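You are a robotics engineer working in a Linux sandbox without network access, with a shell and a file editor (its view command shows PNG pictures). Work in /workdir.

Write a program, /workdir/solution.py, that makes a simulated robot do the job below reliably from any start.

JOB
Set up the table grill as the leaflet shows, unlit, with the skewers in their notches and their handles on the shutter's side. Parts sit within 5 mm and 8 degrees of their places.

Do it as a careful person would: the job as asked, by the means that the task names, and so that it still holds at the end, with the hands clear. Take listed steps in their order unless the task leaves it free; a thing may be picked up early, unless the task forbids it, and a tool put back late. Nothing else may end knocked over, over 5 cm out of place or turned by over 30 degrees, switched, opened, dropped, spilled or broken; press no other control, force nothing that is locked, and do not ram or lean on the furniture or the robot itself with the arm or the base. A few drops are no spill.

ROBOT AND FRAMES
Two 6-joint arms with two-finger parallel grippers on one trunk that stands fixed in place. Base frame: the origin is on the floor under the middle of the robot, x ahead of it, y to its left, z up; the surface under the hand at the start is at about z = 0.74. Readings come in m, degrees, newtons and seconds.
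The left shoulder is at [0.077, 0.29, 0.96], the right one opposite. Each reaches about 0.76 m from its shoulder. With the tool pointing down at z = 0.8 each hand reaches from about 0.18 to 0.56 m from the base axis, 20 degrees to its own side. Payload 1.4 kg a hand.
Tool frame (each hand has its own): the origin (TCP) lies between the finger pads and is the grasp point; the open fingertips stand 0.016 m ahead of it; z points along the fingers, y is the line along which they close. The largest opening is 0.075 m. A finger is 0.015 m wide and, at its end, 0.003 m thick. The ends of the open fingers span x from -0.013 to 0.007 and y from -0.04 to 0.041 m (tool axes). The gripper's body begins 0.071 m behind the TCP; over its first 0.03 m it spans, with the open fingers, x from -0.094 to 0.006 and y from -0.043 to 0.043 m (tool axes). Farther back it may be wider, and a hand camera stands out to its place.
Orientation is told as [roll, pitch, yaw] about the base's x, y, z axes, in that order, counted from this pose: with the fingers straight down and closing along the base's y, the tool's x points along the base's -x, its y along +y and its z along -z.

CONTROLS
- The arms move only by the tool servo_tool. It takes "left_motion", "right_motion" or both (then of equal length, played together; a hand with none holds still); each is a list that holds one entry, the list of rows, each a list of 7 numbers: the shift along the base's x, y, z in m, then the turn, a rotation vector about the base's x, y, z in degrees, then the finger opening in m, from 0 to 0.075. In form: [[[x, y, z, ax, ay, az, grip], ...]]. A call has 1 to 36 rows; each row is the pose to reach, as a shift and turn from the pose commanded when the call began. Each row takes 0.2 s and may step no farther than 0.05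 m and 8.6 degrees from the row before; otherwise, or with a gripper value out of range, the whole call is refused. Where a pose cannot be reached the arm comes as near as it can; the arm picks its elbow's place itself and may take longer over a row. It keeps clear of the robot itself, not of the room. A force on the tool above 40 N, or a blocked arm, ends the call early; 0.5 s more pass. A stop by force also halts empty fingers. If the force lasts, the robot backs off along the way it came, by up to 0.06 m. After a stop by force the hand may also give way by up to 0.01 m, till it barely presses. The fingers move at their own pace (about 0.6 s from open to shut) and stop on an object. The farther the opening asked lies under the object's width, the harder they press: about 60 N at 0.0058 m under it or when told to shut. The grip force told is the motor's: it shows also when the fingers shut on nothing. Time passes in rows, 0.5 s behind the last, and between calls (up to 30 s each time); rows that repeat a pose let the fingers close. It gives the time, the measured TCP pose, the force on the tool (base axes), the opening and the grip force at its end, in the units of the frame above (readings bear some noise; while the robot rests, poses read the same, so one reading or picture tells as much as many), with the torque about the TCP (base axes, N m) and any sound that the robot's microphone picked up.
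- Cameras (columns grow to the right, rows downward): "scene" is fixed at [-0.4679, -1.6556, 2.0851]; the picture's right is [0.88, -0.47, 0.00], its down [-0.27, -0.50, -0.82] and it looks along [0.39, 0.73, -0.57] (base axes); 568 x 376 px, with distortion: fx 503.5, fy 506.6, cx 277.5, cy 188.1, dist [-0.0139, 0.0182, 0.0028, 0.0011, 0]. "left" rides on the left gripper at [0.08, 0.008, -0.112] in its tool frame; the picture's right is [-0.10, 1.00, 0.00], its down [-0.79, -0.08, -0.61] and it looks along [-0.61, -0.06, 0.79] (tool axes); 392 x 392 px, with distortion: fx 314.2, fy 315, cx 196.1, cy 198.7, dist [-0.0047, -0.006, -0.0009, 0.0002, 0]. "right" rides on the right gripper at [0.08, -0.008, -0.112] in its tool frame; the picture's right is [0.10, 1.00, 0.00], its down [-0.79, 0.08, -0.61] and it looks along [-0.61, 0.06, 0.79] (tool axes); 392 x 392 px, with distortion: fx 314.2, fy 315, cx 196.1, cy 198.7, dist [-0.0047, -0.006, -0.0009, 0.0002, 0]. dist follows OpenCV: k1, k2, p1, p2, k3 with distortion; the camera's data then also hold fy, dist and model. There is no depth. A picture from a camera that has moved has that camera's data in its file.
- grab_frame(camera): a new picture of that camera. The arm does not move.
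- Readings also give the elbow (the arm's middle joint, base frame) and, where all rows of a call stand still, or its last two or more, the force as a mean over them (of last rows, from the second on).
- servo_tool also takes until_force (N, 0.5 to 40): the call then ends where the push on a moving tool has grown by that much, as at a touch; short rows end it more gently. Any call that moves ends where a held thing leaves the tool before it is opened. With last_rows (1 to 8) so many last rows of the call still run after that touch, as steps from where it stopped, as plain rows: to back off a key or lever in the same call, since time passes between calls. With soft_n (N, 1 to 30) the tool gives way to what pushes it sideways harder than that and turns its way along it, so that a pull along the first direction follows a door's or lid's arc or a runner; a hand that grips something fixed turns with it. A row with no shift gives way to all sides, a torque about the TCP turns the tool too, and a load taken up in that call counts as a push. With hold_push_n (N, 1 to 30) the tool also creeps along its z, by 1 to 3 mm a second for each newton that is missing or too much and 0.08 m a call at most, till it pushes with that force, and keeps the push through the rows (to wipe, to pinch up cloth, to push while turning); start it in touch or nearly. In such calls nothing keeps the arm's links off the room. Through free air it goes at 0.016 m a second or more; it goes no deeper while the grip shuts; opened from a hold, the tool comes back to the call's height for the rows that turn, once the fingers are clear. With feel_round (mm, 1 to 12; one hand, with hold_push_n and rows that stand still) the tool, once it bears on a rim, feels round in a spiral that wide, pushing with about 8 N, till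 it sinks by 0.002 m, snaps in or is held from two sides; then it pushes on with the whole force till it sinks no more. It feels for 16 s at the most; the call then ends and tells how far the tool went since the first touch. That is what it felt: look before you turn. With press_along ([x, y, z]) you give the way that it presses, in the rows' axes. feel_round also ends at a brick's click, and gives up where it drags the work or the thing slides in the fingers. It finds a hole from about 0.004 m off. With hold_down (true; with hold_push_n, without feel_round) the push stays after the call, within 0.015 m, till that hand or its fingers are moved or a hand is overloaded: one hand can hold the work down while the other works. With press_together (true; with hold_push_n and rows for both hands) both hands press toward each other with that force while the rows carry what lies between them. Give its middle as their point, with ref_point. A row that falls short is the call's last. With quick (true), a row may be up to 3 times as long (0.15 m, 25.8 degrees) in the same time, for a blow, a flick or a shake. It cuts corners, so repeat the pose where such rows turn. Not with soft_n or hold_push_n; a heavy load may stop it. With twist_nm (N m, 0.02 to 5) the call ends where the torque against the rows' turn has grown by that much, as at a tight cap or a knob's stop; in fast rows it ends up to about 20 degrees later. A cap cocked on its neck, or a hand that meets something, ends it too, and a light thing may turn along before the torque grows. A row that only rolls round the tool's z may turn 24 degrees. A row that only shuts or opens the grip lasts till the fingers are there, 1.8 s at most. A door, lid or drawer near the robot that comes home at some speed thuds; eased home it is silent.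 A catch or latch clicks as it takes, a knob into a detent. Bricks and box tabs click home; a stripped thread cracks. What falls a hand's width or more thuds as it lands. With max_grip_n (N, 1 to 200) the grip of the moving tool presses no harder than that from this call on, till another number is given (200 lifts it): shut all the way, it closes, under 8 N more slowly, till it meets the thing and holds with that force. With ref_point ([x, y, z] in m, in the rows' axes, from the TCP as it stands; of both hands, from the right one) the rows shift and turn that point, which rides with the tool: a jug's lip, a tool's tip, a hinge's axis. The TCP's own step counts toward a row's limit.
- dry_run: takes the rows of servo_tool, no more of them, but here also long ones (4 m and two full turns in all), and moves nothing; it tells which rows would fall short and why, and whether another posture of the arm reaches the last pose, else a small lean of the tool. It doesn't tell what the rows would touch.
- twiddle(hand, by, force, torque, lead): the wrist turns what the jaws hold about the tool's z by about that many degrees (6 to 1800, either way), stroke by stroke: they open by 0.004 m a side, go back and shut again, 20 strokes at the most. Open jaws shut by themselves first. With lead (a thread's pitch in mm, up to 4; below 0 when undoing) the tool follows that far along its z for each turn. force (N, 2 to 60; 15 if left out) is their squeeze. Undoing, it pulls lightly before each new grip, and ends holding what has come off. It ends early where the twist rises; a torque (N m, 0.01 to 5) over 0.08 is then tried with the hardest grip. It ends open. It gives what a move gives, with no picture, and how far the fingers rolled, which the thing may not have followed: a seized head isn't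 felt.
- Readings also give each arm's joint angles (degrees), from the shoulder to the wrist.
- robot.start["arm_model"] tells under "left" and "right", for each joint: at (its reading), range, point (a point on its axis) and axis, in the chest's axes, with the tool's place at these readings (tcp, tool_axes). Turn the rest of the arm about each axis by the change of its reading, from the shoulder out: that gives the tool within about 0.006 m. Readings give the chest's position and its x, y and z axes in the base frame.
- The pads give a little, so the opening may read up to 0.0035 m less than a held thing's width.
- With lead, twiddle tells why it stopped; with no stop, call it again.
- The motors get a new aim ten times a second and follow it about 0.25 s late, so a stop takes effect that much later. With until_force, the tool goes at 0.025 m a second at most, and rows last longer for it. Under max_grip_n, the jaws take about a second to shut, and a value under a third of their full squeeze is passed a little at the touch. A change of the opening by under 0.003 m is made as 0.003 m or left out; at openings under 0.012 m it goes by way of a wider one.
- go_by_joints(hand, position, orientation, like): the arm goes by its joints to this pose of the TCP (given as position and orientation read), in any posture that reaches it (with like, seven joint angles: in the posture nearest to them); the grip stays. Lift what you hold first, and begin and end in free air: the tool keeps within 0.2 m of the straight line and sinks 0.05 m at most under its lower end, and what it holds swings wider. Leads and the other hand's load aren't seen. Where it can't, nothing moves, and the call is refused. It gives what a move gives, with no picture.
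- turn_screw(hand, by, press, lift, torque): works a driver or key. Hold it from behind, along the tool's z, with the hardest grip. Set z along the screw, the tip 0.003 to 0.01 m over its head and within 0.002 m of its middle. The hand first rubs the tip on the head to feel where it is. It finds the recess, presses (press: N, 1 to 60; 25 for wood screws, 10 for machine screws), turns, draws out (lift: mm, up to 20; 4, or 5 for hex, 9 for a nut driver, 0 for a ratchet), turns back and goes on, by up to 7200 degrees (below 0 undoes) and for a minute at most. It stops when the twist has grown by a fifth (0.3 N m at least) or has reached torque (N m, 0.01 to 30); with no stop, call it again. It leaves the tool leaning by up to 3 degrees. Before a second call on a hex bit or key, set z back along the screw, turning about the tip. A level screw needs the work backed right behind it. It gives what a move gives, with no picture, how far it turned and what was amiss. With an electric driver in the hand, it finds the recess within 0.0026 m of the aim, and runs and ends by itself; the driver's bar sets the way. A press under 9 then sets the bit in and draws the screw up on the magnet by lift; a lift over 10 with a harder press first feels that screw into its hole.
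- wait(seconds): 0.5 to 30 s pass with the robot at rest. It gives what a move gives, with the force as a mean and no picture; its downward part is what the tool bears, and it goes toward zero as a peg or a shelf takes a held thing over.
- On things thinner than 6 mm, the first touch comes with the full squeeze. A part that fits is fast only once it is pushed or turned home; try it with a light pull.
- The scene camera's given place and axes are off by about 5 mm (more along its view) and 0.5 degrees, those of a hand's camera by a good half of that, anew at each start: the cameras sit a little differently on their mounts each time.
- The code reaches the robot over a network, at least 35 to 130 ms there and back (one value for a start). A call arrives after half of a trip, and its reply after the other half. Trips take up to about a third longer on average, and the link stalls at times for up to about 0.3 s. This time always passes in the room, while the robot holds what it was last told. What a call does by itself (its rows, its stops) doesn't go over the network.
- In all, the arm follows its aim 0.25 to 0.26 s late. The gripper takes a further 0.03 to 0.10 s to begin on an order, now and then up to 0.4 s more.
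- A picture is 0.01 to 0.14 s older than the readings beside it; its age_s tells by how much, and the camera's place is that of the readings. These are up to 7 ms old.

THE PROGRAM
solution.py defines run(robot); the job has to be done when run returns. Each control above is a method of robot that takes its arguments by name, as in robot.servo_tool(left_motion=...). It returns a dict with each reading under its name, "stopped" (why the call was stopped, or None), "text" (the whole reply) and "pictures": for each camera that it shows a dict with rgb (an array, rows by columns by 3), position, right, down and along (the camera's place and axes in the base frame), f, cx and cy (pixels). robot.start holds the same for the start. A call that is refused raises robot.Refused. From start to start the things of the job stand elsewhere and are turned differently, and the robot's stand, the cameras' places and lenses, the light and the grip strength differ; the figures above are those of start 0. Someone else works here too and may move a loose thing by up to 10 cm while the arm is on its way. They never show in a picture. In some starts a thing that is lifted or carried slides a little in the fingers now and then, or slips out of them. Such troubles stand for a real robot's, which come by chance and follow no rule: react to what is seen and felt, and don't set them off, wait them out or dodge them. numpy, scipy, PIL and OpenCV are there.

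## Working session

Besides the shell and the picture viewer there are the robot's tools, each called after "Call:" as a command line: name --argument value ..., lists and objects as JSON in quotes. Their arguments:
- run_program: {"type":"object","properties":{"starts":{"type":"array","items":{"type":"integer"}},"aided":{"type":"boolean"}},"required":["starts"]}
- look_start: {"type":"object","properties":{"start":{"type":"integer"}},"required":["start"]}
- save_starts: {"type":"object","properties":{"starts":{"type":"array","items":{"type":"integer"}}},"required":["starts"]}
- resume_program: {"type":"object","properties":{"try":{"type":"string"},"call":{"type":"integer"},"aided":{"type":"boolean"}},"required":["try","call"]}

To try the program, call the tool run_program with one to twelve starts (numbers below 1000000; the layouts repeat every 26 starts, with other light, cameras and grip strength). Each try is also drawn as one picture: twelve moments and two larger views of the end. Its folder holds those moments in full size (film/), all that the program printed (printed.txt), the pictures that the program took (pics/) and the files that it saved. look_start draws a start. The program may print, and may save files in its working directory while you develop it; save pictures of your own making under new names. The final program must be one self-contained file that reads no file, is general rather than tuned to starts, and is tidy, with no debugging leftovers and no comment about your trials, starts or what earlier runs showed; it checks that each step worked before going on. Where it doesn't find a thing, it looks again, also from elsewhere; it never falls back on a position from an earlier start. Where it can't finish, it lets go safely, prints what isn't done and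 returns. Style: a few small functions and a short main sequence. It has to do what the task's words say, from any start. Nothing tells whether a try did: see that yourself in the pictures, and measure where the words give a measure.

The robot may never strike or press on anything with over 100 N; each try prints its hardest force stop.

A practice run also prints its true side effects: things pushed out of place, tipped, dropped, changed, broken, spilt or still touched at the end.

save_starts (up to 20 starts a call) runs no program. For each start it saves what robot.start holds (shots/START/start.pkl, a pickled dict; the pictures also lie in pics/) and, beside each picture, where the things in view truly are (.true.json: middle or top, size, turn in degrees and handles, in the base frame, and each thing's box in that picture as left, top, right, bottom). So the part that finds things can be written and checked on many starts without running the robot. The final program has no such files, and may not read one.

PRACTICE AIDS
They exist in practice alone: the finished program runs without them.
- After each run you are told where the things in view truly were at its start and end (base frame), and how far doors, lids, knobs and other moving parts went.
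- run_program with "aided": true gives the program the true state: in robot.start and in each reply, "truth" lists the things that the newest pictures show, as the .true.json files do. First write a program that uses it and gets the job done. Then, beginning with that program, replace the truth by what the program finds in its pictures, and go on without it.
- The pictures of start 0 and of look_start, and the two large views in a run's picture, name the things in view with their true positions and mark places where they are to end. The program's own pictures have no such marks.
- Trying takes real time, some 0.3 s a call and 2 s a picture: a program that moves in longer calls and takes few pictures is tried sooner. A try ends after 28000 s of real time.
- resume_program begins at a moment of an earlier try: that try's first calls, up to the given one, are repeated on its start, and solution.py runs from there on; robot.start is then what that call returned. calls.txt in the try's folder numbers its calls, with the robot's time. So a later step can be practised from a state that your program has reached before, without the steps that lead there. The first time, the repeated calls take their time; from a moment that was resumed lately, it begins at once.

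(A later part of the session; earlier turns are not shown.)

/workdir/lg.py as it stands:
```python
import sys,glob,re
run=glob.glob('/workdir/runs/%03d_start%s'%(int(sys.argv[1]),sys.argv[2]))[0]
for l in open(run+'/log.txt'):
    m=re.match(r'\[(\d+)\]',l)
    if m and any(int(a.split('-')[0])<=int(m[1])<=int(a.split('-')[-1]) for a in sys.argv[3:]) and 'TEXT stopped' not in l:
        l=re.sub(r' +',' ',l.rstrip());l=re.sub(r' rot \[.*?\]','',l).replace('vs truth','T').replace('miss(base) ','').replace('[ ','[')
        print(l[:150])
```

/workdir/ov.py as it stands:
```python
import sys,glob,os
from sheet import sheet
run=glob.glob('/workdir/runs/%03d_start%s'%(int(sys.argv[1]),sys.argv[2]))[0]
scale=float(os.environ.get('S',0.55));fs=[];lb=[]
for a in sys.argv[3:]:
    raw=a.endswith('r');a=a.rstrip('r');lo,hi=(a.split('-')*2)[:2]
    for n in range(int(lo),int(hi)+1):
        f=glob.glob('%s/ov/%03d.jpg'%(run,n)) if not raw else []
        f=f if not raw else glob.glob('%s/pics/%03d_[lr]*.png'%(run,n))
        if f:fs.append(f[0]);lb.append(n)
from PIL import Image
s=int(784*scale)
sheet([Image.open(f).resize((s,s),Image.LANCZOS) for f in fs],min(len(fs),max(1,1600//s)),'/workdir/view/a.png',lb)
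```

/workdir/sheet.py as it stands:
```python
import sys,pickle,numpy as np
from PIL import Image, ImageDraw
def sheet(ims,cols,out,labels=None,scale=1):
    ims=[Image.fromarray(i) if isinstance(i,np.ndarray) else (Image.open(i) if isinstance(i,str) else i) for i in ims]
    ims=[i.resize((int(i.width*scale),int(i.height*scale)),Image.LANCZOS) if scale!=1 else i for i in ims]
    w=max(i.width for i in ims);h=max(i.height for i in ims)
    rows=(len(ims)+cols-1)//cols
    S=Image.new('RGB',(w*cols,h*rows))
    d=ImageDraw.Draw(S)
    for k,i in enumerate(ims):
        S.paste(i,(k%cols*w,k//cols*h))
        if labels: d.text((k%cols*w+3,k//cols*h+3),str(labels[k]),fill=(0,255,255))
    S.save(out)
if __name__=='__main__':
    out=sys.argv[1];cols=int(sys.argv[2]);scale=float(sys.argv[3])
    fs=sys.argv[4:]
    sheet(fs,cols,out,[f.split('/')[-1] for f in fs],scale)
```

Call:
run_program --starts '[0,2,3,4,6,7,12,14]' --aided true

```text
start 0: the program ran to its end; ended at 405 s after 220 calls; force stops 0; side effects: none; picture: runs/016_start0/film.png
truly, at the start (base frame, m): ash pan middle [0.57, -0.258, 0.752], turned -84.0 degrees; fire grate middle [0.273, -0.205, 0.752], turned 126.0 degrees; fire grate middle [0.419, -0.192, 0.752], turned -92.0 degrees; charcoal stick middle [0.293, -0.326, 0.751], turned -14.0 degrees; charcoal stick middle [0.45, -0.353, 0.751], turned 6.0 degrees; charcoal stick middle [0.593, -0.063, 0.751], turned 124.0 degrees; charcoal stick middle [0.342, 0.009, 0.751], turned -69.0 degrees; vent shutter middle [0.251, 0.286, 0.766], turned -91.0 degrees; skewer rail middle [0.249, 0.02, 0.752], turned 96.0 degrees; skewer rail middle [0.296, 0.013, 0.752], turned -90.0 degrees; chicken skewer middle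 [0.335, 0.241, 0.754], turned 176.0 degrees; leek skewer middle [0.484, 0.276, 0.754], turned 0.0 degrees; leek skewer middle [0.532, 0.276, 0.754], turned 0.0 degrees; chicken skewer middle [0.606, 0.209, 0.75], turned 170.0 degrees; clay table grill middle [0.46, 0.013, 0.79], turned -90.0 degrees; shutter holder middle [0.251, 0.286, 0.748], turned -91.0 degrees
truly, at the end (base frame, m): ash pan middle [0.57, -0.258, 0.752], turned -84.0 degrees; fire grate middle [0.273, -0.205, 0.752], turned 126.0 degrees; fire grate middle [0.419, -0.192, 0.752], turned -92.0 degrees; charcoal stick middle [0.293, -0.326, 0.751], turned -14.0 degrees; charcoal stick middle [0.45, -0.353, 0.751], turned 6.0 degrees; charcoal stick middle [0.593, -0.063, 0.751], turned 124.0 degrees; charcoal stick middle [0.342, 0.009, 0.751], turned -69.0 degrees; vent shutter middle [0.394, 0.011, 0.794], turned -87.0 degrees; skewer rail middle [0.249, 0.02, 0.752], turned 96.0 degrees; skewer rail middle [0.296, 0.013, 0.752], turned -90.0 degrees; chicken skewer middle [0.335, 0.241, 0.754], turned 176.0 degrees; leek skewer middle [0.484, 0.276, 0.754], turned 0.0 degrees; chicken skewer middle [0.447, 0.44, 0.75], turned -70.0 degrees; chicken skewer middle [0.606, 0.209, 0.75], turned 170.0 degrees; shutter holder middle [0.252, 0.286, 0.748], turned -91.0 degrees; drilled slat middle [0.256, -0.479, 0.75], turned 0.0 degrees
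66 the shutter is not where it was
102 the shutter is not where it was
141 the shutter was not gripped well
181 the shutter was not gripped well
218 the shutter is not where it was
left ['shutter', 'pan', 'grate', 'grate', 'charcoal', 'charcoal', 'charcoal', 'charcoal', 'rail', 'rail', 'chicken', 'leek', 'chicken', 'leek', 'chicken'] carries 6

start 2: the program ran to its end; ended at 771 s after 486 calls; force stops 0; side effects: none; picture: runs/016_start2/film.png
truly, at the start (base frame, m): ash pan middle [0.57, -0.198, 0.752], turned 89.0 degrees; fire grate middle [0.281, -0.158, 0.752], turned 114.0 degrees; fire grate middle [0.428, -0.162, 0.752], turned -86.0 degrees; charcoal stick middle [0.279, -0.29, 0.751], turned -2.0 degrees; charcoal stick middle [0.397, -0.278, 0.751], turned 24.0 degrees; charcoal stick middle [0.36, 0.121, 0.751], turned -90.0 degrees; charcoal stick middle [0.351, 0.018, 0.751], turned -90.0 degrees; vent shutter middle [0.268, 0.321, 0.766], turned -106.0 degrees; skewer rail middle [0.268, 0.057, 0.752], turned -88.0 degrees; skewer rail middle [0.317, 0.065, 0.752], turned -90.0 degrees; chicken skewer middle [0.369, 0.372, 0.754], turned -13.0 degrees; leek skewer middle [0.51, 0.341, 0.754], turned -13.0 degrees; chicken skewer middle [0.416, 0.362, 0.754], turned -13.0 degrees; leek skewer middle [0.605, 0.169, 0.75], turned -15.0 degrees; chicken skewer middle [0.463, 0.351, 0.754], turned -13.0 degrees; shutter holder middle [0.268, 0.321, 0.748], turned -106.0 degrees
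truly, at the end (base frame, m): fire grate middle [0.467, 0.005, 0.798], turned -90.0 degrees; charcoal stick middle [0.446, 0.01, 0.803], turned 90.0 degrees; charcoal stick middle [0.493, 0.009, 0.803], turned 90.0 degrees; vent shutter middle [0.397, 0.062, 0.779], turned 90.0 degrees; skewer rail middle [0.509, 0.063, 0.839], turned 90.0 degrees; skewer rail middle [0.423, 0.062, 0.839], turned -90.0 degrees; chicken skewer middle [0.45, -0.025, 0.846], turned -90.0 degrees; chicken skewer middle [0.449, 0.151, 0.846], turned -90.0 degrees; leek skewer middle [0.45, 0.019, 0.846], turned -91.0 degrees; drilled slat middle [0.256, -0.429, 0.75], turned 0.0 degrees; drilled slat middle [0.312, -0.429, 0.75], turned 0.0 degrees; drilled slat middle [0.368, -0.429, 0.75], turned 0.0 degrees; drilled slat middle [0.424, -0.429, 0.75], turned 0.0 degrees; skewer platter middle [0.463, 0.35, 0.744], turned -103.0 degrees
65 the pan is not where it was
left [] carries 16

start 3: the program ran to its end; ended at 487 s after 249 calls; force stops 0; side effects: none; picture: runs/016_start3/film.png
truly, at the start (base frame, m): ash pan middle [0.648, -0.189, 0.752], turned 94.0 degrees; fire grate middle [0.352, -0.281, 0.752], turned -86.0 degrees; fire grate middle [0.487, -0.269, 0.752], turned -83.0 degrees; charcoal stick middle [0.307, -0.376, 0.751], turned 8.0 degrees; charcoal stick middle [0.451, -0.373, 0.751], turned 5.0 degrees; charcoal stick middle [0.391, 0.041, 0.751], turned 98.0 degrees; charcoal stick middle [0.268, -0.165, 0.751], turned -94.0 degrees; vent shutter middle [0.302, 0.227, 0.766], turned -85.0 degrees; skewer rail middle [0.31, 0.019, 0.752], turned -91.0 degrees; skewer rail middle [0.34, -0.013, 0.752], turned -90.0 degrees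; chicken skewer middle [0.383, 0.244, 0.754], turned 1.0 degrees; leek skewer middle [0.527, 0.248, 0.754], turned 1.0 degrees; chicken skewer middle [0.432, 0.22, 0.754], turned 1.0 degrees; leek skewer middle [0.672, 0.098, 0.75], turned 176.0 degrees; chicken skewer middle [0.479, 0.247, 0.754], turned 1.0 degrees; shutter holder middle [0.302, 0.227, 0.748], turned -85.0 degrees
truly, at the end (base frame, m): ash pan middle [0.514, -0.039, 0.772], turned 90.0 degrees; fire grate middle [0.517, 0.018, 0.798], turned -90.0 degrees; fire grate middle [0.487, -0.269, 0.752], turned -83.0 degrees; charcoal stick middle [0.307, -0.376, 0.751], turned 8.0 degrees; charcoal stick middle [0.451, -0.373, 0.751], turned 5.0 degrees; charcoal stick middle [0.268, -0.165, 0.751], turned -94.0 degrees; vent shutter middle [0.447, -0.038, 0.779], turned -90.0 degrees; skewer rail middle [0.31, 0.019, 0.752], turned -91.0 degrees; skewer rail middle [0.34, -0.013, 0.752], turned -90.0 degrees; leek skewer middle [0.527, 0.248, 0.754], turned 1.0 degrees; leek skewer middle [0.672, 0.098, 0.75], turned 176.0 degrees; chicken skewer middle [0.479, 0.247, 0.754], turned 1.0 degrees; drilled slat middle [0.306, -0.529, 0.75], turned 0.0 degrees; skewer platter middle [0.479, 0.246, 0.744], turned -89.0 degrees; drilled slat middle [0.362, -0.529, 0.75], turned 0.0 degrees
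120 no way to handle the grate
152 no way to handle the grate
181 no way to handle the grate
213 no way to handle the grate
247 no way to handle the grate
left ['grate', 'grate', 'charcoal', 'charcoal', 'charcoal', 'charcoal', 'rail', 'rail', 'chicken', 'leek', 'chicken', 'leek', 'chicken'] carries 8

start 4: the program ran to its end; ended at 723 s after 392 calls; force stops 0; side effects: gr coal3 is still touched; picture: runs/016_start4/film.png
truly, at the start (base frame, m): ash pan middle [0.55, -0.053, 0.752], turned -84.0 degrees; fire grate middle [0.292, -0.005, 0.752], turned -91.0 degrees; fire grate middle [0.411, -0.007, 0.752], turned -92.0 degrees; charcoal stick middle [0.278, -0.105, 0.751], turned -13.0 degrees; charcoal stick middle [0.316, 0.091, 0.751], turned -5.0 degrees; charcoal stick middle [0.61, 0.264, 0.751], turned -62.0 degrees; charcoal stick middle [0.582, 0.119, 0.751], turned -98.0 degrees; vent shutter middle [0.27, 0.527, 0.766], turned -91.0 degrees; skewer rail middle [0.265, 0.278, 0.752], turned -87.0 degrees; skewer rail middle [0.218, 0.231, 0.752], turned -85.0 degrees; chicken skewer middle [0.338, 0.45, 0.754], turned 180.0 degrees; leek skewer middle [0.493, 0.483, 0.754], turned 5.0 degrees; chicken skewer middle [0.397, 0.476, 0.754], turned 5.0 degrees; chicken skewer middle [0.445, 0.48, 0.754], turned 5.0 degrees; clay table grill middle [0.46, 0.213, 0.79], turned -90.0 degrees; drilled slat middle [0.256, -0.279, 0.75], turned 0.0 degrees
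truly, at the end (base frame, m): ash pan middle [0.464, 0.212, 0.772], turned -90.0 degrees; fire grate middle [0.465, 0.159, 0.798], turned -90.0 degrees; fire grate middle [0.468, 0.27, 0.798], turned 90.0 degrees; charcoal stick middle [0.494, 0.269, 0.803], turned 91.0 degrees; charcoal stick middle [0.488, 0.156, 0.803], turned 90.0 degrees; charcoal stick middle [0.445, 0.268, 0.803], turned -91.0 degrees; charcoal stick middle [0.247, 0.299, 1.084], turned -5.0 degrees; vent shutter middle [0.397, 0.212, 0.779], turned -90.0 degrees; skewer rail middle [0.265, 0.278, 0.752], turned -87.0 degrees; skewer rail middle [0.218, 0.231, 0.752], turned -85.0 degrees; chicken skewer middle [0.338, 0.45, 0.754], turned 180.0 degrees; leek skewer middle [0.493, 0.483, 0.754], turned 5.0 degrees; chicken skewer middle [0.397, 0.476, 0.754], turned 5.0 degrees; leek skewer middle [0.609, 0.57, 0.75], turned -119.0 degrees; chicken skewer middle [0.445, 0.48, 0.754], turned 5.0 degrees; drilled slat middle [0.256, -0.279, 0.75], turned 0.0 degrees
176 the fingers did not get round the charcoal
215 something is in the way to the charcoal
251 the charcoal is not where it was
286 something is in the way to the charcoal
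390 the grill is not where it was
left ['charcoal', 'rail', 'rail', 'chicken', 'leek', 'chicken', 'leek', 'chicken'] carries 12

start 6: the program ran to its end; ended at 651 s after 367 calls; force stops 0; side effects: none; picture: runs/016_start6/film.png
truly, at the start (base frame, m): ash pan middle [0.616, -0.172, 0.752], turned -92.0 degrees; fire grate middle [0.285, -0.174, 0.752], turned -97.0 degrees; fire grate middle [0.437, -0.199, 0.752], turned -87.0 degrees; charcoal stick middle [0.291, -0.284, 0.751], turned -2.0 degrees; charcoal stick middle [0.451, -0.297, 0.751], turned 15.0 degrees; charcoal stick middle [0.355, 0.144, 0.751], turned -95.0 degrees; charcoal stick middle [0.355, 0.037, 0.751], turned -92.0 degrees; vent shutter middle [0.252, 0.329, 0.766], turned -103.0 degrees; skewer rail middle [0.251, 0.121, 0.752], turned -94.0 degrees; skewer rail middle [0.305, 0.033, 0.752], turned -85.0 degrees; chicken skewer middle [0.358, 0.313, 0.754], turned 15.0 degrees; leek skewer middle [0.497, 0.35, 0.754], turned 15.0 degrees; chicken skewer middle [0.405, 0.325, 0.754], turned 15.0 degrees; leek skewer middle [0.608, 0.247, 0.75], turned 146.0 degrees; chicken skewer middle [0.451, 0.338, 0.754], turned 15.0 degrees; shutter holder middle [0.252, 0.329, 0.748], turned -103.0 degrees
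truly, at the end (base frame, m): ash pan middle [0.466, 0.064, 0.772], turned -90.0 degrees; fire grate middle [0.467, 0.121, 0.798], turned -90.0 degrees; fire grate middle [0.467, 0.005, 0.798], turned -90.0 degrees; charcoal stick middle [0.445, 0.009, 0.803], turned 89.0 degrees; charcoal stick middle [0.494, 0.008, 0.803], turned 90.0 degrees; charcoal stick middle [0.443, 0.118, 0.803], turned -89.0 degrees; charcoal stick middle [0.493, 0.118, 0.803], turned 87.0 degrees; vent shutter middle [0.397, 0.062, 0.779], turned 90.0 degrees; skewer rail middle [0.251, 0.121, 0.752], turned -94.0 degrees; skewer rail middle [0.305, 0.033, 0.752], turned -85.0 degrees; chicken skewer middle [0.358, 0.313, 0.754], turned 15.0 degrees; leek skewer middle [0.497, 0.35, 0.754], turned 15.0 degrees; chicken skewer middle [0.405, 0.325, 0.754], turned 15.0 degrees; leek skewer middle [0.608, 0.247, 0.75], turned 146.0 degrees; chicken skewer middle [0.451, 0.338, 0.754], turned 15.0 degrees; shutter holder middle [0.252, 0.329, 0.748], turned -103.0 degrees
40 the fingers did not get round the shutter
275 no way to handle the charcoal
305 no way to handle the charcoal
336 no way to handle the charcoal
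364 no way to handle the charcoal
left ['charcoal', 'rail', 'rail', 'chicken', 'leek', 'chicken', 'leek', 'chicken'] carries 13

start 7: the program ran to its end; ended at 817 s after 501 calls; force stops 0; side effects: none; picture: runs/016_start7/film.png
truly, at the start (base frame, m): ash pan middle [0.717, -0.212, 0.752], turned -84.0 degrees; fire grate middle [0.325, -0.179, 0.752], turned 91.0 degrees; fire grate middle [0.45, -0.176, 0.752], turned -81.0 degrees; charcoal stick middle [0.291, -0.268, 0.751], turned -6.0 degrees; charcoal stick middle [0.398, -0.293, 0.751], turned -172.0 degrees; charcoal stick middle [0.392, 0.114, 0.751], turned -81.0 degrees; charcoal stick middle [0.629, 0.185, 0.751], turned -104.0 degrees; vent shutter middle [0.305, 0.337, 0.766], turned -106.0 degrees; skewer rail middle [0.301, 0.097, 0.752], turned -97.0 degrees; skewer rail middle [0.342, 0.073, 0.752], turned -90.0 degrees; chicken skewer middle [0.397, 0.379, 0.754], turned -7.0 degrees; leek skewer middle [0.539, 0.361, 0.754], turned -7.0 degrees; chicken skewer middle [0.444, 0.373, 0.754], turned -7.0 degrees; leek skewer middle [0.592, 0.337, 0.754], turned -9.0 degrees; chicken skewer middle [0.492, 0.367, 0.754], turned -7.0 degrees; shutter holder middle [0.305, 0.337, 0.748], turned -106.0 degrees
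truly, at the end (base frame, m): fire grate middle [0.517, 0.12, 0.798], turned 90.0 degrees; fire grate middle [0.517, 0.005, 0.798], turned -90.0 degrees; charcoal stick middle [0.495, 0.008, 0.803], turned -90.0 degrees; charcoal stick middle [0.543, 0.007, 0.803], turned -93.0 degrees; charcoal stick middle [0.541, 0.117, 0.803], turned -89.0 degrees; skewer rail middle [0.473, 0.06, 0.839], turned -90.0 degrees; skewer rail middle [0.56, 0.061, 0.839], turned 90.0 degrees; chicken skewer middle [0.499, 0.149, 0.846], turned -89.0 degrees; leek skewer middle [0.5, 0.105, 0.846], turned -89.0 degrees; chicken skewer middle [0.5, -0.029, 0.846], turned 7.0 degrees; leek skewer middle [0.501, 0.016, 0.846], turned -89.0 degrees; chicken skewer middle [0.498, 0.06, 0.846], turned -88.0 degrees; shutter holder middle [0.305, 0.337, 0.748], turned -106.0 degrees; drilled slat middle [0.306, -0.429, 0.75], turned 0.0 degrees; drilled slat middle [0.362, -0.429, 0.75], turned 0.0 degrees; drilled slat middle [0.418, -0.429, 0.75], turned 0.0 degrees
198 the fingers did not get round the charcoal
left [] carries 18

start 12: the program ran to its end; ended at 386 s after 212 calls; force stops 0; side effects: none; picture: runs/016_start12/film.png
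truly, at the start (base frame, m): ash pan middle [0.538, -0.227, 0.752], turned -87.0 degrees; fire grate middle [0.221, -0.144, 0.752], turned -99.0 degrees; fire grate middle [0.359, -0.144, 0.752], turned 0.0 degrees; charcoal stick middle [0.22, -0.313, 0.751], turned 1.0 degrees; charcoal stick middle [0.338, -0.246, 0.751], turned 28.0 degrees; charcoal stick middle [0.298, 0.15, 0.751], turned -88.0 degrees; vent shutter middle [0.238, 0.331, 0.766], turned -91.0 degrees; skewer rail middle [0.259, 0.107, 0.752], turned -88.0 degrees; chicken skewer middle [0.336, 0.369, 0.754], turned 5.0 degrees; leek skewer middle [0.48, 0.381, 0.754], turned 5.0 degrees; chicken skewer middle [0.384, 0.373, 0.754], turned 5.0 degrees; leek skewer middle [0.581, 0.168, 0.75], turned 12.0 degrees; chicken skewer middle [0.432, 0.377, 0.754], turned 5.0 degrees; clay table grill middle [0.41, 0.063, 0.79], turned -90.0 degrees; shutter holder middle [0.238, 0.331, 0.748], turned -91.0 degrees; skewer platter middle [0.432, 0.376, 0.744], turned -85.0 degrees
truly, at the end (base frame, m): ash pan middle [0.538, -0.227, 0.752], turned -87.0 degrees; fire grate middle [0.221, -0.144, 0.752], turned -99.0 degrees; fire grate middle [0.359, -0.144, 0.752], turned 0.0 degrees; charcoal stick middle [0.22, -0.313, 0.751], turned 1.0 degrees; charcoal stick middle [0.338, -0.246, 0.751], turned 28.0 degrees; charcoal stick middle [0.298, 0.15, 0.751], turned -88.0 degrees; charcoal stick middle [0.519, 0.122, 0.751], turned 86.0 degrees; vent shutter middle [0.346, 0.062, 0.792], turned -90.0 degrees; skewer rail middle [0.259, 0.107, 0.752], turned -88.0 degrees; chicken skewer middle [0.336, 0.369, 0.754], turned 5.0 degrees; leek skewer middle [0.48, 0.381, 0.754], turned 5.0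 degrees; chicken skewer middle [0.384, 0.373, 0.754], turned 5.0 degrees; leek skewer middle [0.581, 0.168, 0.75], turned 12.0 degrees; chicken skewer middle [0.432, 0.377, 0.754], turned 5.0 degrees; shutter holder middle [0.237, 0.331, 0.748], turned -92.0 degrees; drilled slat middle [0.262, -0.429, 0.75], turned 0.0 degrees
87 no way to handle the shutter
116 no way to handle the shutter
148 no way to handle the shutter
180 no way to handle the shutter
209 no way to handle the shutter
left ['shutter', 'pan', 'grate', 'grate', 'charcoal', 'charcoal', 'charcoal', 'charcoal', 'rail', 'rail', 'chicken', 'leek', 'chicken', 'leek', 'chicken'] carries 6

start 14: the program ran to its end; ended at 376 s after 195 calls; force stops 0; side effects: none; picture: runs/016_start14/film.png
truly, at the start (base frame, m): ash pan middle [0.514, 0.472, 0.752], turned -46.0 degrees; fire grate middle [0.409, 0.134, 0.752], turned -18.0 degrees; fire grate middle [0.533, 0.238, 0.752], turned -39.0 degrees; charcoal stick middle [0.467, -0.002, 0.751], turned -43.0 degrees; charcoal stick middle [0.663, 0.291, 0.751], turned 85.0 degrees; charcoal stick middle [0.229, 0.404, 0.751], turned -45.0 degrees; charcoal stick middle [0.593, 0.339, 0.751], turned 53.0 degrees; vent shutter middle [0.044, 0.477, 0.766], turned -40.0 degrees; skewer rail middle [0.224, 0.286, 0.752], turned -42.0 degrees; skewer rail middle [0.254, 0.321, 0.752], turned -42.0 degrees; chicken skewer middle [0.093, 0.538, 0.754], turned 44.0 degrees; leek skewer middle [0.194, 0.645, 0.754], turned -130.0 degrees; chicken skewer middle [0.127, 0.571, 0.754], turned 44.0 degrees; leek skewer middle [0.319, 0.674, 0.75], turned -126.0 degrees; chicken skewer middle [0.162, 0.604, 0.754], turned 44.0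 degrees; shutter holder middle [0.044, 0.477, 0.748], turned -40.0 degrees
truly, at the end (base frame, m): ash pan middle [0.514, 0.472, 0.752], turned -46.0 degrees; fire grate middle [0.409, 0.134, 0.752], turned -18.0 degrees; fire grate middle [0.533, 0.238, 0.752], turned -39.0 degrees; charcoal stick middle [0.467, -0.002, 0.751], turned -43.0 degrees; charcoal stick middle [0.663, 0.291, 0.751], turned 85.0 degrees; charcoal stick middle [0.229, 0.404, 0.751], turned -45.0 degrees; charcoal stick middle [0.593, 0.339, 0.751], turned 53.0 degrees; vent shutter middle [0.342, 0.36, 0.779], turned 134.0 degrees; skewer rail middle [0.224, 0.286, 0.752], turned -42.0 degrees; skewer rail middle [0.254, 0.321, 0.752], turned -42.0 degrees; chicken skewer middle [0.093, 0.538, 0.754], turned 44.0 degrees; leek skewer middle [0.194, 0.645, 0.754], turned -130.0 degrees; chicken skewer middle [0.127, 0.571, 0.754], turned 44.0 degrees; leek skewer middle [0.319, 0.674, 0.75], turned -126.0 degrees; chicken skewer middle [0.162, 0.604, 0.754], turned 44.0 degrees; clay table grill middle [0.387, 0.405, 0.79], turned -45.0 degrees
86 no way to handle the shutter
112 no way to handle the shutter
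138 no way to handle the shutter
167 no way to handle the shutter
193 no way to handle the shutter
left ['shutter', 'pan', 'grate', 'grate', 'charcoal', 'charcoal', 'charcoal', 'charcoal', 'rail', 'rail', 'chicken', 'leek', 'chicken', 'leek', 'chicken'] carries 6
```

```bash
cd /workdir; python lg.py 16 0 35-66; echo; python lg.py 16 12 36-62; echo; python lg.py 16 14 40-60 | grep -v ' go '
```

```text
[35] grip 22.0 -> 22.3
[37] go l [-16.8 -7.5 141.7 46.8 0.1 72.6] miss [-0.4 -0.5 0.2 0.1 -0.1 -0.6] 0.2s
[38] loc l shutter 0.96*/0.95 158 moved (0.9 1.1 -0.7|0.1 0.1 -1.0) T [2.4 -3.4 0.5]
[39] move [0.1 0.3 -0.6] F [0.3 1.3 1.7]
[40] loc l shutter 0.79/0.87* 152 moved (-1.6 -0.4 0.1|-1.3 1.0 -0.5) T [2.7 -2.4 0.5]
[41] move [-0.2 0. -0.5] F [0.9 0.1 1. ]
[42] move [-0.4 -0.3 0.6] F [-0.9 -0.4 1.6]
[43] grip 0.0 -> 5.3
[44] move [0.3 0.4 -1.9] F [0.7 -0.5 -2.2]
[44] cheapest 1.9 0.0s
[45] go l [-48.8 33.8 76. 62.5 -11.9 44.2] miss [0. -0.4 0.3 -0. 0.7 0.6] 0.4s
[46] loc l shutter 0.81/0.87/0.99* 93 moved (4.4 -0.3 -12.3|0.1 1.4 0.2) T [2.5 -3.9 -13.4]
[46] loc l grill 0.95*/0.95 516 moved (1.0 0.4 0.5|-0.0 -0.2 0.1) T [0.1 -5.7 -0. ]
[46] cheapest 1.4 0.0s
[46] release (0.0 1.8 18.8|12.0 -0.0 0.0) opening 11
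[46] entry (array([1, -1]), 1)
[47] go l [-51. 42.2 63.4 73.1 -13.4 38. ] miss [0. 0.2 -0.2 0. -0.2 0.1] 0.1s
[48] move [-1.7 -0.8 1.5] F [0.1 1.6 -0.8]
[49] loc l shutter 0.97*/0.95/0.97 93 moved (0.0 -0.1 -0.3|0.3 0.1 0.2) T [2.1 -2.2 -14.6]
[49] loc l grill 0.95*/0.94 399 moved (-0.0 -0.1 -0.3|-0.1 -0.1 0.0) T [0.1 -5.7 -0. ]
[50] move [0.8 1. -0.5] F [-3.4 4.3 -1.6]
[51] move [0.4 -0.4 0.3] F [2.4 -2.1 -1.3]
[52] move [-0.7 1.4 -2.3] F [2.5 -3.4 -0.6]
[52] inside [-1.6 -0.9 -2.3] top -2.2
[53] move [-0.1 0.2 -0.9] F [-2.9 3. -1. ]
[54] loc l shutter 0.92*/0.87/0.77 61 moved (0.1 0.1 -0.5|-0.0 0.1 0.1) T [2.6 -5.3 -14.1]
[54] loc l grill 0.90*/0.90 303 moved (0.4 0.0 0.4|-0.0 -0.2 0.0) T [0.2 -5.8 -0. ]
[54] bottom shutter [-0.6 -0.1 -1.9] top -1.7
[55] grip 10.8 -> 11.2
[56] move [0.9 0. -2.2] F [-1.2 1.7 -1. ]
[57] grip 75.0 -> 75.0
[58] go l [-50.3 42.5 71.1 63.1 -14.9 6.2] miss [0. -0.1 0.2 -0.2 -0.2 0. ] 0.1s
[59] loc l grill 0.90*/0.90 615 moved (0.9 -0.8 -0.4|-0.1 -0.1 -0.1) T [0.2 -5.8 0. ]
[59] loc l shutter 0.54/0.82*/0.60 163 moved (-4.3 -4.7 -2.4|18.9 -5.0 -0.7) T [-10.4 8.9 -18.6]
[60] go l [-43.6 48.9 53.2 80. 0.2 48.9] miss [-0.2 -0.1 -0.1 0.1 -0.3 -0.4] 0.1s
[61] loc l grill 0.91*/0.91 392 moved (-0.7 -1.0 -0.2|-0.2 0.1 0.1) T [0.3 -5.7 0. ]
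[61] loc l shutter 0.24/0.72*/0.57 57 moved (2.7 12.7 -1.6|-8.4 -2.6 4.4) T [5.2 6.9 -15. ]
[62] go l [-54. 55.2 54.9 79.7 -26.1 -51.1] miss [0.2 -0.5 0.9 -0.8 0.6 0.9] 0.1s
[63] loc l grill 0.85*/0.86 437 moved (-0.7 -1.7 0.4|-0.2 0.2 -0.0) T [0. -5.4 0. ]
[63] loc l shutter 0.40/0.50/0.69* 164 moved (-7.0 -29.6 11.9|18.4 -26.1 -16.4) T [-31. 23.7 -15.5]
[63] PLACED shutter (-8.1 -23.7 5.8|30.4 -32.2 -14.8) False
[63] CHECKPOINT 15 cpu 20 wall 133
[63] cheapest 1.6 1.2s
[63] cheapest 1.6 0.0s
[64] grip 22.0 -> 21.7
[65] go l [-39.9 2.1 150.6 -15.2 10.2 61. ] miss [0.1 0. 0.2 0. -0. -0.1] 0.4s
[66] loc l shutter 0.43/0.50* 163 moved (-0.0 0.0 0.0|0.0 0.0 0.0) T [-31. 23.7 -15.5]
[66] FAILED the shutter is not where it was

[36] go l [-30.2 -18.7 120.1 80. -0. -25.3] miss [0.1 0.3 -0.6 0.2 0.5 -0.3] 0.1s
[37] loc l grill 0.93*/0.93 685 moved (0.5 -0.7 -0.3|-0.1 0.1 -0.2) T [18.1 -0.8 -0. ]
[38] go l [6.4 25.2 78.1 61.3 -2.7 89.6] miss [0.3 -0.8 1.3 -0.6 0.3 0.2] 0.1s
[40] go l [24.6 -34.8 132.1 64. -8.3 92.7] miss [-0.6 0.2 -0.1 -0.3 -0.1 -0.4] 0.6s
[41] loc l grill 0.94 63 moved (-1.6 1.2 -0.9|0.0 0.2 0.1) T
[42] go l [-20.3 37. 78.2 46.8 0.3 71.4] miss [-0. -0.7 1.3 -0.5 -0.6 0.3] 0.1s
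[43] loc l grill 0.95 180 moved (1.5 0.6 -0.5|-0.0 -0.4 0.0) T [17.9 -1.2 -0. ]
[44] go l [-41.7 -24.6 126.3 81.5 2.9 20.4] miss [0.3 0.4 -0.2 -0.7 -0.1 0.6] 0.2s
[45] loc l grill 0.93*/0.93 296 moved (2.3 -1.4 -0.2|-0.0 -0.2 -0.3) T [18.2 -0.9 -0. ]
[46] go l [7.7 42.5 69.6 63.3 -21.5 29. ] miss [0.1 -0.3 0.1 0.4 0.7 -0.7] 0.1s
[49] go r [31.9 40.8 66.5 65.6 -16.8 73.8] miss [-0.3 -0.7 1.2 0. 0. -0.6] 0.2s
[50] loc r grill 0.90*/0.90 841 moved (0.2 -16.4 -2.0|-0.5 -0.4 -0.8) T [12. -4.9 -0. ]
[51] go r [28.4 7. 102.6 71.7 7.1 54.9] miss [0.1 0.5 -0.2 -0.4 -0.7 0.4] 0.1s
[52] loc r grill 0.90*/0.91 314 moved (3.9 0.9 -2.4|-0.0 -0.4 0.0) T [12.6 -4.9 -0. ]
[53] go r [27. -27.9 127. 66. -16.1 69.9] miss [0.1 0.4 -0.7 0.9 0.7 -0.8] 0.1s
[54] loc r grill 0.88*/0.88 614 moved (-2.1 0.2 0.8|0.1 0.2 0.1) T [12.7 -4.8 -0. ]
[55] go r [13.4 12.4 88.5 60.7 -11.2 107.7] miss [0.3 -0.8 1.1 -0.6 0. 0.4] 0.1s
[56] loc r grill 0.94*/0.94 267 moved (2.8 -0.4 -3.0|-0.2 -0.4 -0.2) T [12.2 -4.5 0. ]
[57] go r [16.8 6.8 99. 70.6 20.4 -92.8] miss [-0.1 0.6 -0.7 0.3 -0.3 0.6] 0.1s
[58] things Counter({'charcoal': 4, 'chicken': 3, 'grate': 2, 'rail': 2, 'leek': 2, 'leaflet': 1, 'platter': 1, 'pan': 1, 'holder': 1, 'shutter': 1}) 
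[58] CHECKPOINT 15 cpu 25 wall 123
[58] cheapest 1.6 1.1s
[58] cheapest 1.6 0.0s
[59] grip 22.0 -> 21.8
[61] go l [-3.4 -8.9 143.4 49.7 0.6 87.6] miss [0. -0.1 -0.1 0. -0.2 -0.6] 0.2s
[62] loc l shutter 0.90*/0.92 163 moved (3.3 -1.1 -1.2|-0.6 -0.2 -1.9) T [15. -2.2 0.4]

[40] loc l shutter 0.76*/0.69 158 moved (-0.4 -0.5 0.5|-0.6 0.2 -0.4) T [-9.2 3.5 0.5]
[41] move [1.2 0.1 0.3] F [-0.8 -0.7 1.1]
[42] move [0.9 -0.2 -0.8] F [-0.3 0.7 1.5]
[43] grip 0.0 -> 5.3
[44] move [-0.8 2.1 -1.7] F [-1.8 1.7 -1.6]
[44] cheapest 2.1 0.0s
[47] loc l shutter 0.82*/0.83/0.82 86 moved (-0.3 -0.1 -0.4|0.7 0.5 0.1) T [5.7 -5.4 -0.3]
[47] loc l grill 0.93*/0.93 562 moved (-0.1 0.5 0.1|0.0 0.1 -0.1) T [-2.4 -3.8 0. ]
[47] cheapest 2.0 0.0s
[47] release (0.0 1.8 20.6|0.0 23.5 -178.5) opening 11
[47] entry (array([-1, -1]), 1)
[49] move [-0.3 0.4 0.1] F [3.2 -1.1 -1.3]
[50] loc l shutter 0.79*/0.81/0.93 85 moved (0.0 0.6 -0.3|0.1 0.4 -0.0) T [4.3 -3.3 -1.3]
[50] loc l grill 0.93*/0.94 401 moved (0.5 1.1 -0.2|0.0 -0.0 0.1) T [-2.5 -3.6 0. ]
[51] move [-0.1 -1. -0.6] F [-2.1 0.2 -0.5]
[52] move [-1.2 -0.4 -0.3] F [2. -0.4 -0.9]
[53] move [0.2 0.2 4.2] F [-1.9 -7.9 12.3]
[53] inside [-0.2 0.5 4.2] top 4.3
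[54] move [-1.7 1.8 4.8] F [-2.2 -5.3 11.8]
[55] loc l shutter 0.82/0.92*/0.91 67 moved (4.8 -0.1 -3.4|0.0 -5.1 0.0) T [2.9 -0.2 -5.4]
[55] loc l grill 0.90*/0.92 305 moved (-0.1 0.8 -0.8|-0.0 -0.0 0.0) T [-2.5 -3.3 0. ]
[55] bottom shutter [-8. 0.4 2.6] top 5.4
[56] move [3.3 1.4 -1.9] F [1. -0.1 -1.3]
[56] cheapest 1.8 0.0s
[58] loc l shutter 0.90*/0.90/0.89 90 moved (0.1 0.0 0.1|-0.0 -0.2 0.1) T [1.6 -0.9 -3.7]
[58] loc l grill 0.96*/0.96 535 moved (-0.3 -0.6 0.1|-0.0 0.0 -0.0) T [-2.6 -3.3 0. ]
[58] cheapest 1.8 0.0s
[58] release (0.0 1.8 18.8|-0.0 -18.8 179.0) opening 11
[58] entry (array([1, 1]), 1)
[60] move [0.1 -0.2 0.9] F [0.5 0.1 0.1]
```

```bash
cd /workdir; S=0.5 python ov.py 16 0 38-63
```

```text
(no output)
```

View /workdir/view/a.png

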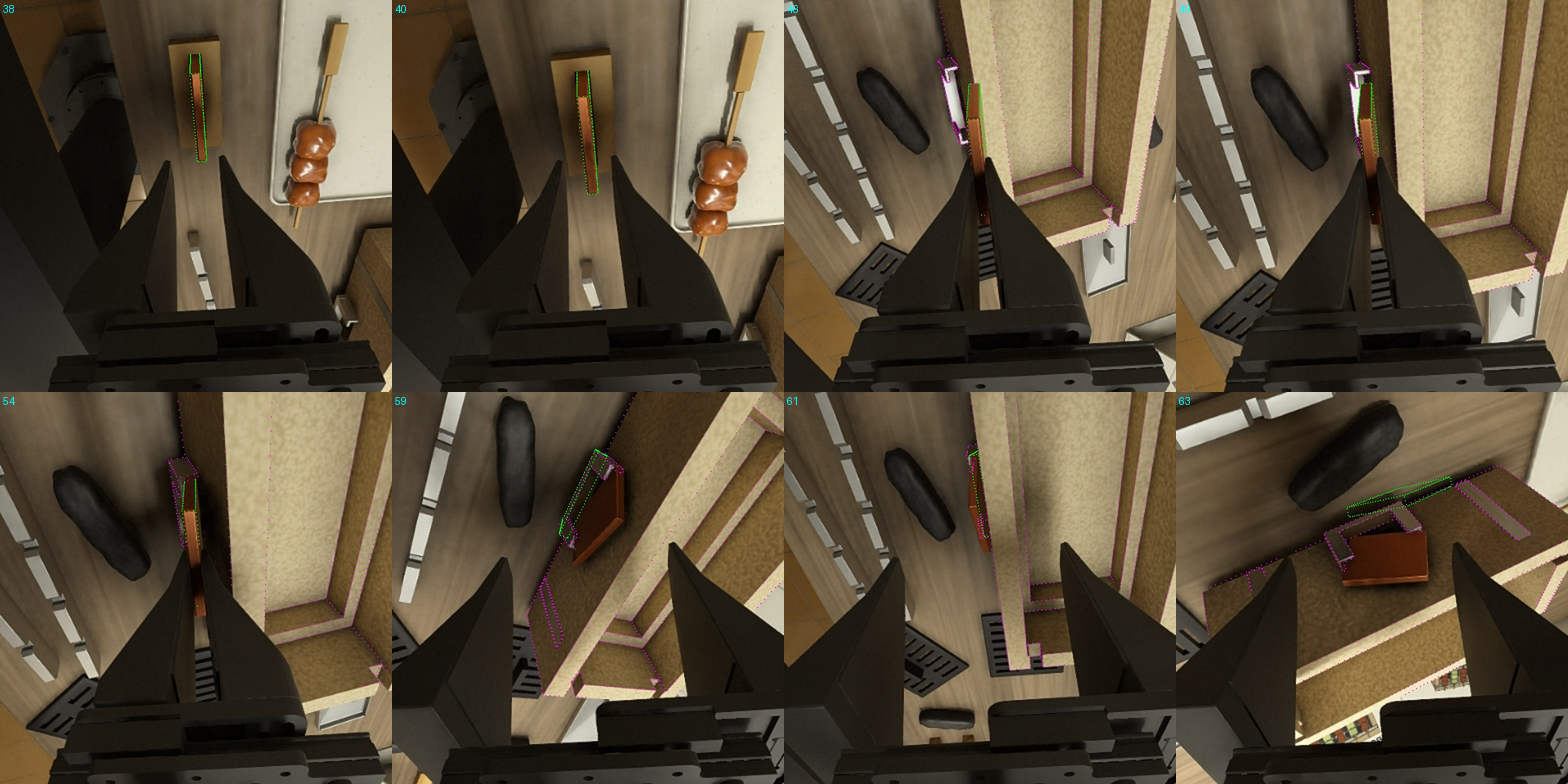

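```bash
cd /workdir; python lg.py 16 3 112-121 | grep -v ' go '; python lg.py 16 14 68-86 | grep 'loc l shu\|PLACED\|bottom'; for s in 4 6 7 2; do echo $s; grep PLACED runs/016_start$s/log.txt | cut -c1-80; done; S=0.5 python ov.py 16 3 100-121
```

```text
[112] grip 75.0 -> 74.9
[114] loc r grill 0.30*/0.36 410 moved (0.0 0.0 0.0|-0.0 0.0 0.0) T [12.8 9.3 -0. ]
[114] loc r grate 0.21/0.21/0.77* 513 moved (-11.5 30.2 31.4|4.0 2.4 0.3) T [27.9 14.1 31.1]
[116] loc r grill 0.84*/0.85 216 moved (-2.2 -0.9 -0.3|-0.1 0.1 0.1) T [12.9 9.2 -0. ]
[116] loc r grate 0.25/0.53*/0.33 298 moved (1.8 15.7 -14.9|2.1 -9.2 -5.5) T [43.9 15.2 17.5]
[118] loc r grill 0.83*/0.85 457 moved (2.3 1.8 0.5|0.2 -0.3 -0.3) T [12.6 9.3 -0. ]
[118] loc r grate 0.32/0.48*/0.48 536 moved (0.0 0.0 -0.0|-0.0 0.0 -0.0) T [43.8 15.3 17.4]
[120] loc r grill 0.82*/0.77 265 moved (1.2 1.2 -0.1|0.4 -0.2 -0.1) T [12.6 9.4 -0. ]
[120] loc r grate 0.32/0.46*/0.34 353 moved (-0.0 -0.0 0.0|-0.0 -0.0 -0.0) T [43.8 15.3 17.4]
[120] PLACED grate (-11.1 46.5 17.5|5.9 -6.4 -5.3) False
[120] CHECKPOINT 13 cpu 41 wall 270
[120] cheapest inf 3.6s
[120] TROUBLE in cheapest : no way to handle the grate
[120] FAILED no way to handle the grate
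[69] loc l shutter 0.82*/0.87/0.89 91 moved (0.0 0.0 0.0|-0.0 -0.0 -0.1) T [1.9 -0.9 -4.2]
[72] loc l shutter 0.84*/0.81/0.94 91 moved (-0.1 -0.0 -0.1|0.0 -0.0 0.0) T [2.2 -0.8 -5.4]
[77] loc l shutter 0.91*/0.90/0.90 64 moved (-0.0 -0.0 -0.1|-0.0 -0.0 -0.0) T [2.2 -0.2 -6.9]
[77] bottom shutter [0.8 -0.2 5.8] top 5.9
[82] loc l shutter 0.86/0.96*/0.97 88 moved (0.6 0.0 -3.0|1.4 -2.6 -0.1) T [-1.4 1.8 -2.9]
[84] loc l shutter 0.68/0.75*/0.60 107 moved (0.1 1.6 -4.5|1.2 -2.6 0.4) T [-1.8 0.4 -7.5]
[86] loc l shutter 0.83/0.98*/0.98 85 moved (-2.4 3.2 6.1|4.2 3.3 -0.6) T [-1.5 -1.7 -1.6]
[86] PLACED shutter (1.4 -4.0 -1.5|-2.9 -10.6 -179.6) False
4
[59] PLACED shutter (0.4 -1.0 0.0|-2.2 0.0 -0.1) True
[93] PLACED pan (0.4 0.6 -0.3|-0.1 -0.1 0.0) True
[120] PLACED grate (-0.0 -1.2 0.0|-0.1 -0.1 -0.1) True
[146] PLACED grate (-3.3 1.2 -0.1|0.1 -0.0 0.1) True
[169] PLACED charcoal (-0.2 -1.5 -0.2|0.6 -0.6 -179.6) True
[355] PLACED charcoal (-1.3 -3.0 2.5|-0.3 -9.3 -179.4) True
[379] PLACED charcoal (-1.6 1.6 -0.3|1.2 0.7 -0.8) True
6
[95] PLACED shutter (-1.0 2.4 -1.0|-0.3 -0.6 -0.4) True
[120] PLACED pan (-0.2 0.2 -0.3|-0.3 -0.2 -179.7) True
[147] PLACED grate (-1.0 1.2 0.1|0.1 -0.0 -179.8) True
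[174] PLACED grate (0.9 0.8 -0.1|-0.1 -0.2 0.2) True
[199] PLACED charcoal (0.2 -0.4 1.6|-0.4 -4.9 -1.1) True
[223] PLACED charcoal (-0.1 0.0 0.4|0.7 3.3 179.7) True
[247] PLACED charcoal (-1.3 1.3 0.2|-0.3 -2.8 -179.4) True
[275] PLACED charcoal (-2.1 4.7 -4.4|-7.7 16.0 -177.7) False
7
[59] PLACED shutter (0.2 0.8 0.0|-0.3 -0.0 -0.2) True
[84] PLACED pan (1.6 -2.2 0.0|-0.2 -0.1 -0.4) True
[111] PLACED grate (-1.0 1.6 -0.1|0.0 0.1 -0.0) True
[138] PLACED grate (-0.2 1.4 -0.1|-0.0 -0.2 -0.0) True
[162] PLACED charcoal (-0.3 -0.8 0.4|-1.6 -0.5 -0.2) True
[190] PLACED charcoal (-2.3 -3.6 4.6|-1.8 14.9 177.6) False
[253] PLACED charcoal (-0.3 1.0 0.4|0.3 3.2 178.0) True
[277] PLACED charcoal (-1.2 -2.3 0.2|-1.3 1.3 -177.7) True
[301] PLACED charcoal (-2.0 -4.2 0.1|-0.0 -0.0 -2.4) False
[325] PLACED charcoal (-2.1 1.2 0.1|-0.1 -1.7 -3.5) True
[350] PLACED rail (1.7 0.2 0.1|-0.0 0.8 180.0) True
[374] PLACED rail (2.3 -0.5 0.0|-0.1 -5.1 -179.9) True
[397] PLACED chicken (-0.2 -0.8 -0.5|4.9 0.0 0.3) True
[420] PLACED leek (1.4 1.2 0.0|10.0 -0.1 0.7) True
[443] PLACED chicken (0.2 -0.8 -0.2|4.0 0.4 1.2) True
[476] PLACED leek (1.9 -1.0 0.0|5.5 -0.3 0.9) True
[499] PLACED chicken (0.6 -1.5 0.2|1.2 0.3 0.9) True
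2
[59] PLACED shutter (2.1 1.3 -1.3|0.1 -2.8 -2.2) True
[126] PLACED pan (-0.1 -0.0 -0.1|-0.2 0.6 179.9) True
[153] PLACED grate (0.9 0.7 -0.2|-0.1 0.3 0.5) True
[180] PLACED grate (1.3 1.1 -1.7|-1.4 0.7 0.2) True
[206] PLACED charcoal (-1.5 -0.1 -0.1|-0.7 -1.4 -178.1) True
[230] PLACED charcoal (-2.2 0.1 0.5|-0.8 -2.0 178.1) True
[254] PLACED charcoal (-1.9 0.6 -0.3|0.8 1.5 -177.8) True
[278] PLACED charcoal (-0.4 0.5 0.3|0.8 0.7 179.4) True
[334] PLACED rail (-0.4 0.5 0.2|-0.1 -1.0 180.0) True
[369] PLACED rail (0.5 -0.5 0.2|-2.1 -0.1 0.1) True
[392] PLACED chicken (-0.5 1.4 -0.1|1.9 -0.1 0.7) True
[415] PLACED leek (-0.4 0.8 -0.0|2.5 -0.3 0.4) True
[438] PLACED chicken (0.5 -0.2 -0.2|-0.2 -0.3 -0.3) True
[461] PLACED leek (1.0 1.2 0.2|2.7 -0.6 0.0) True
[484] PLACED chicken (0.4 0.9 -0.1|4.4 0.3 -0.5) True
```

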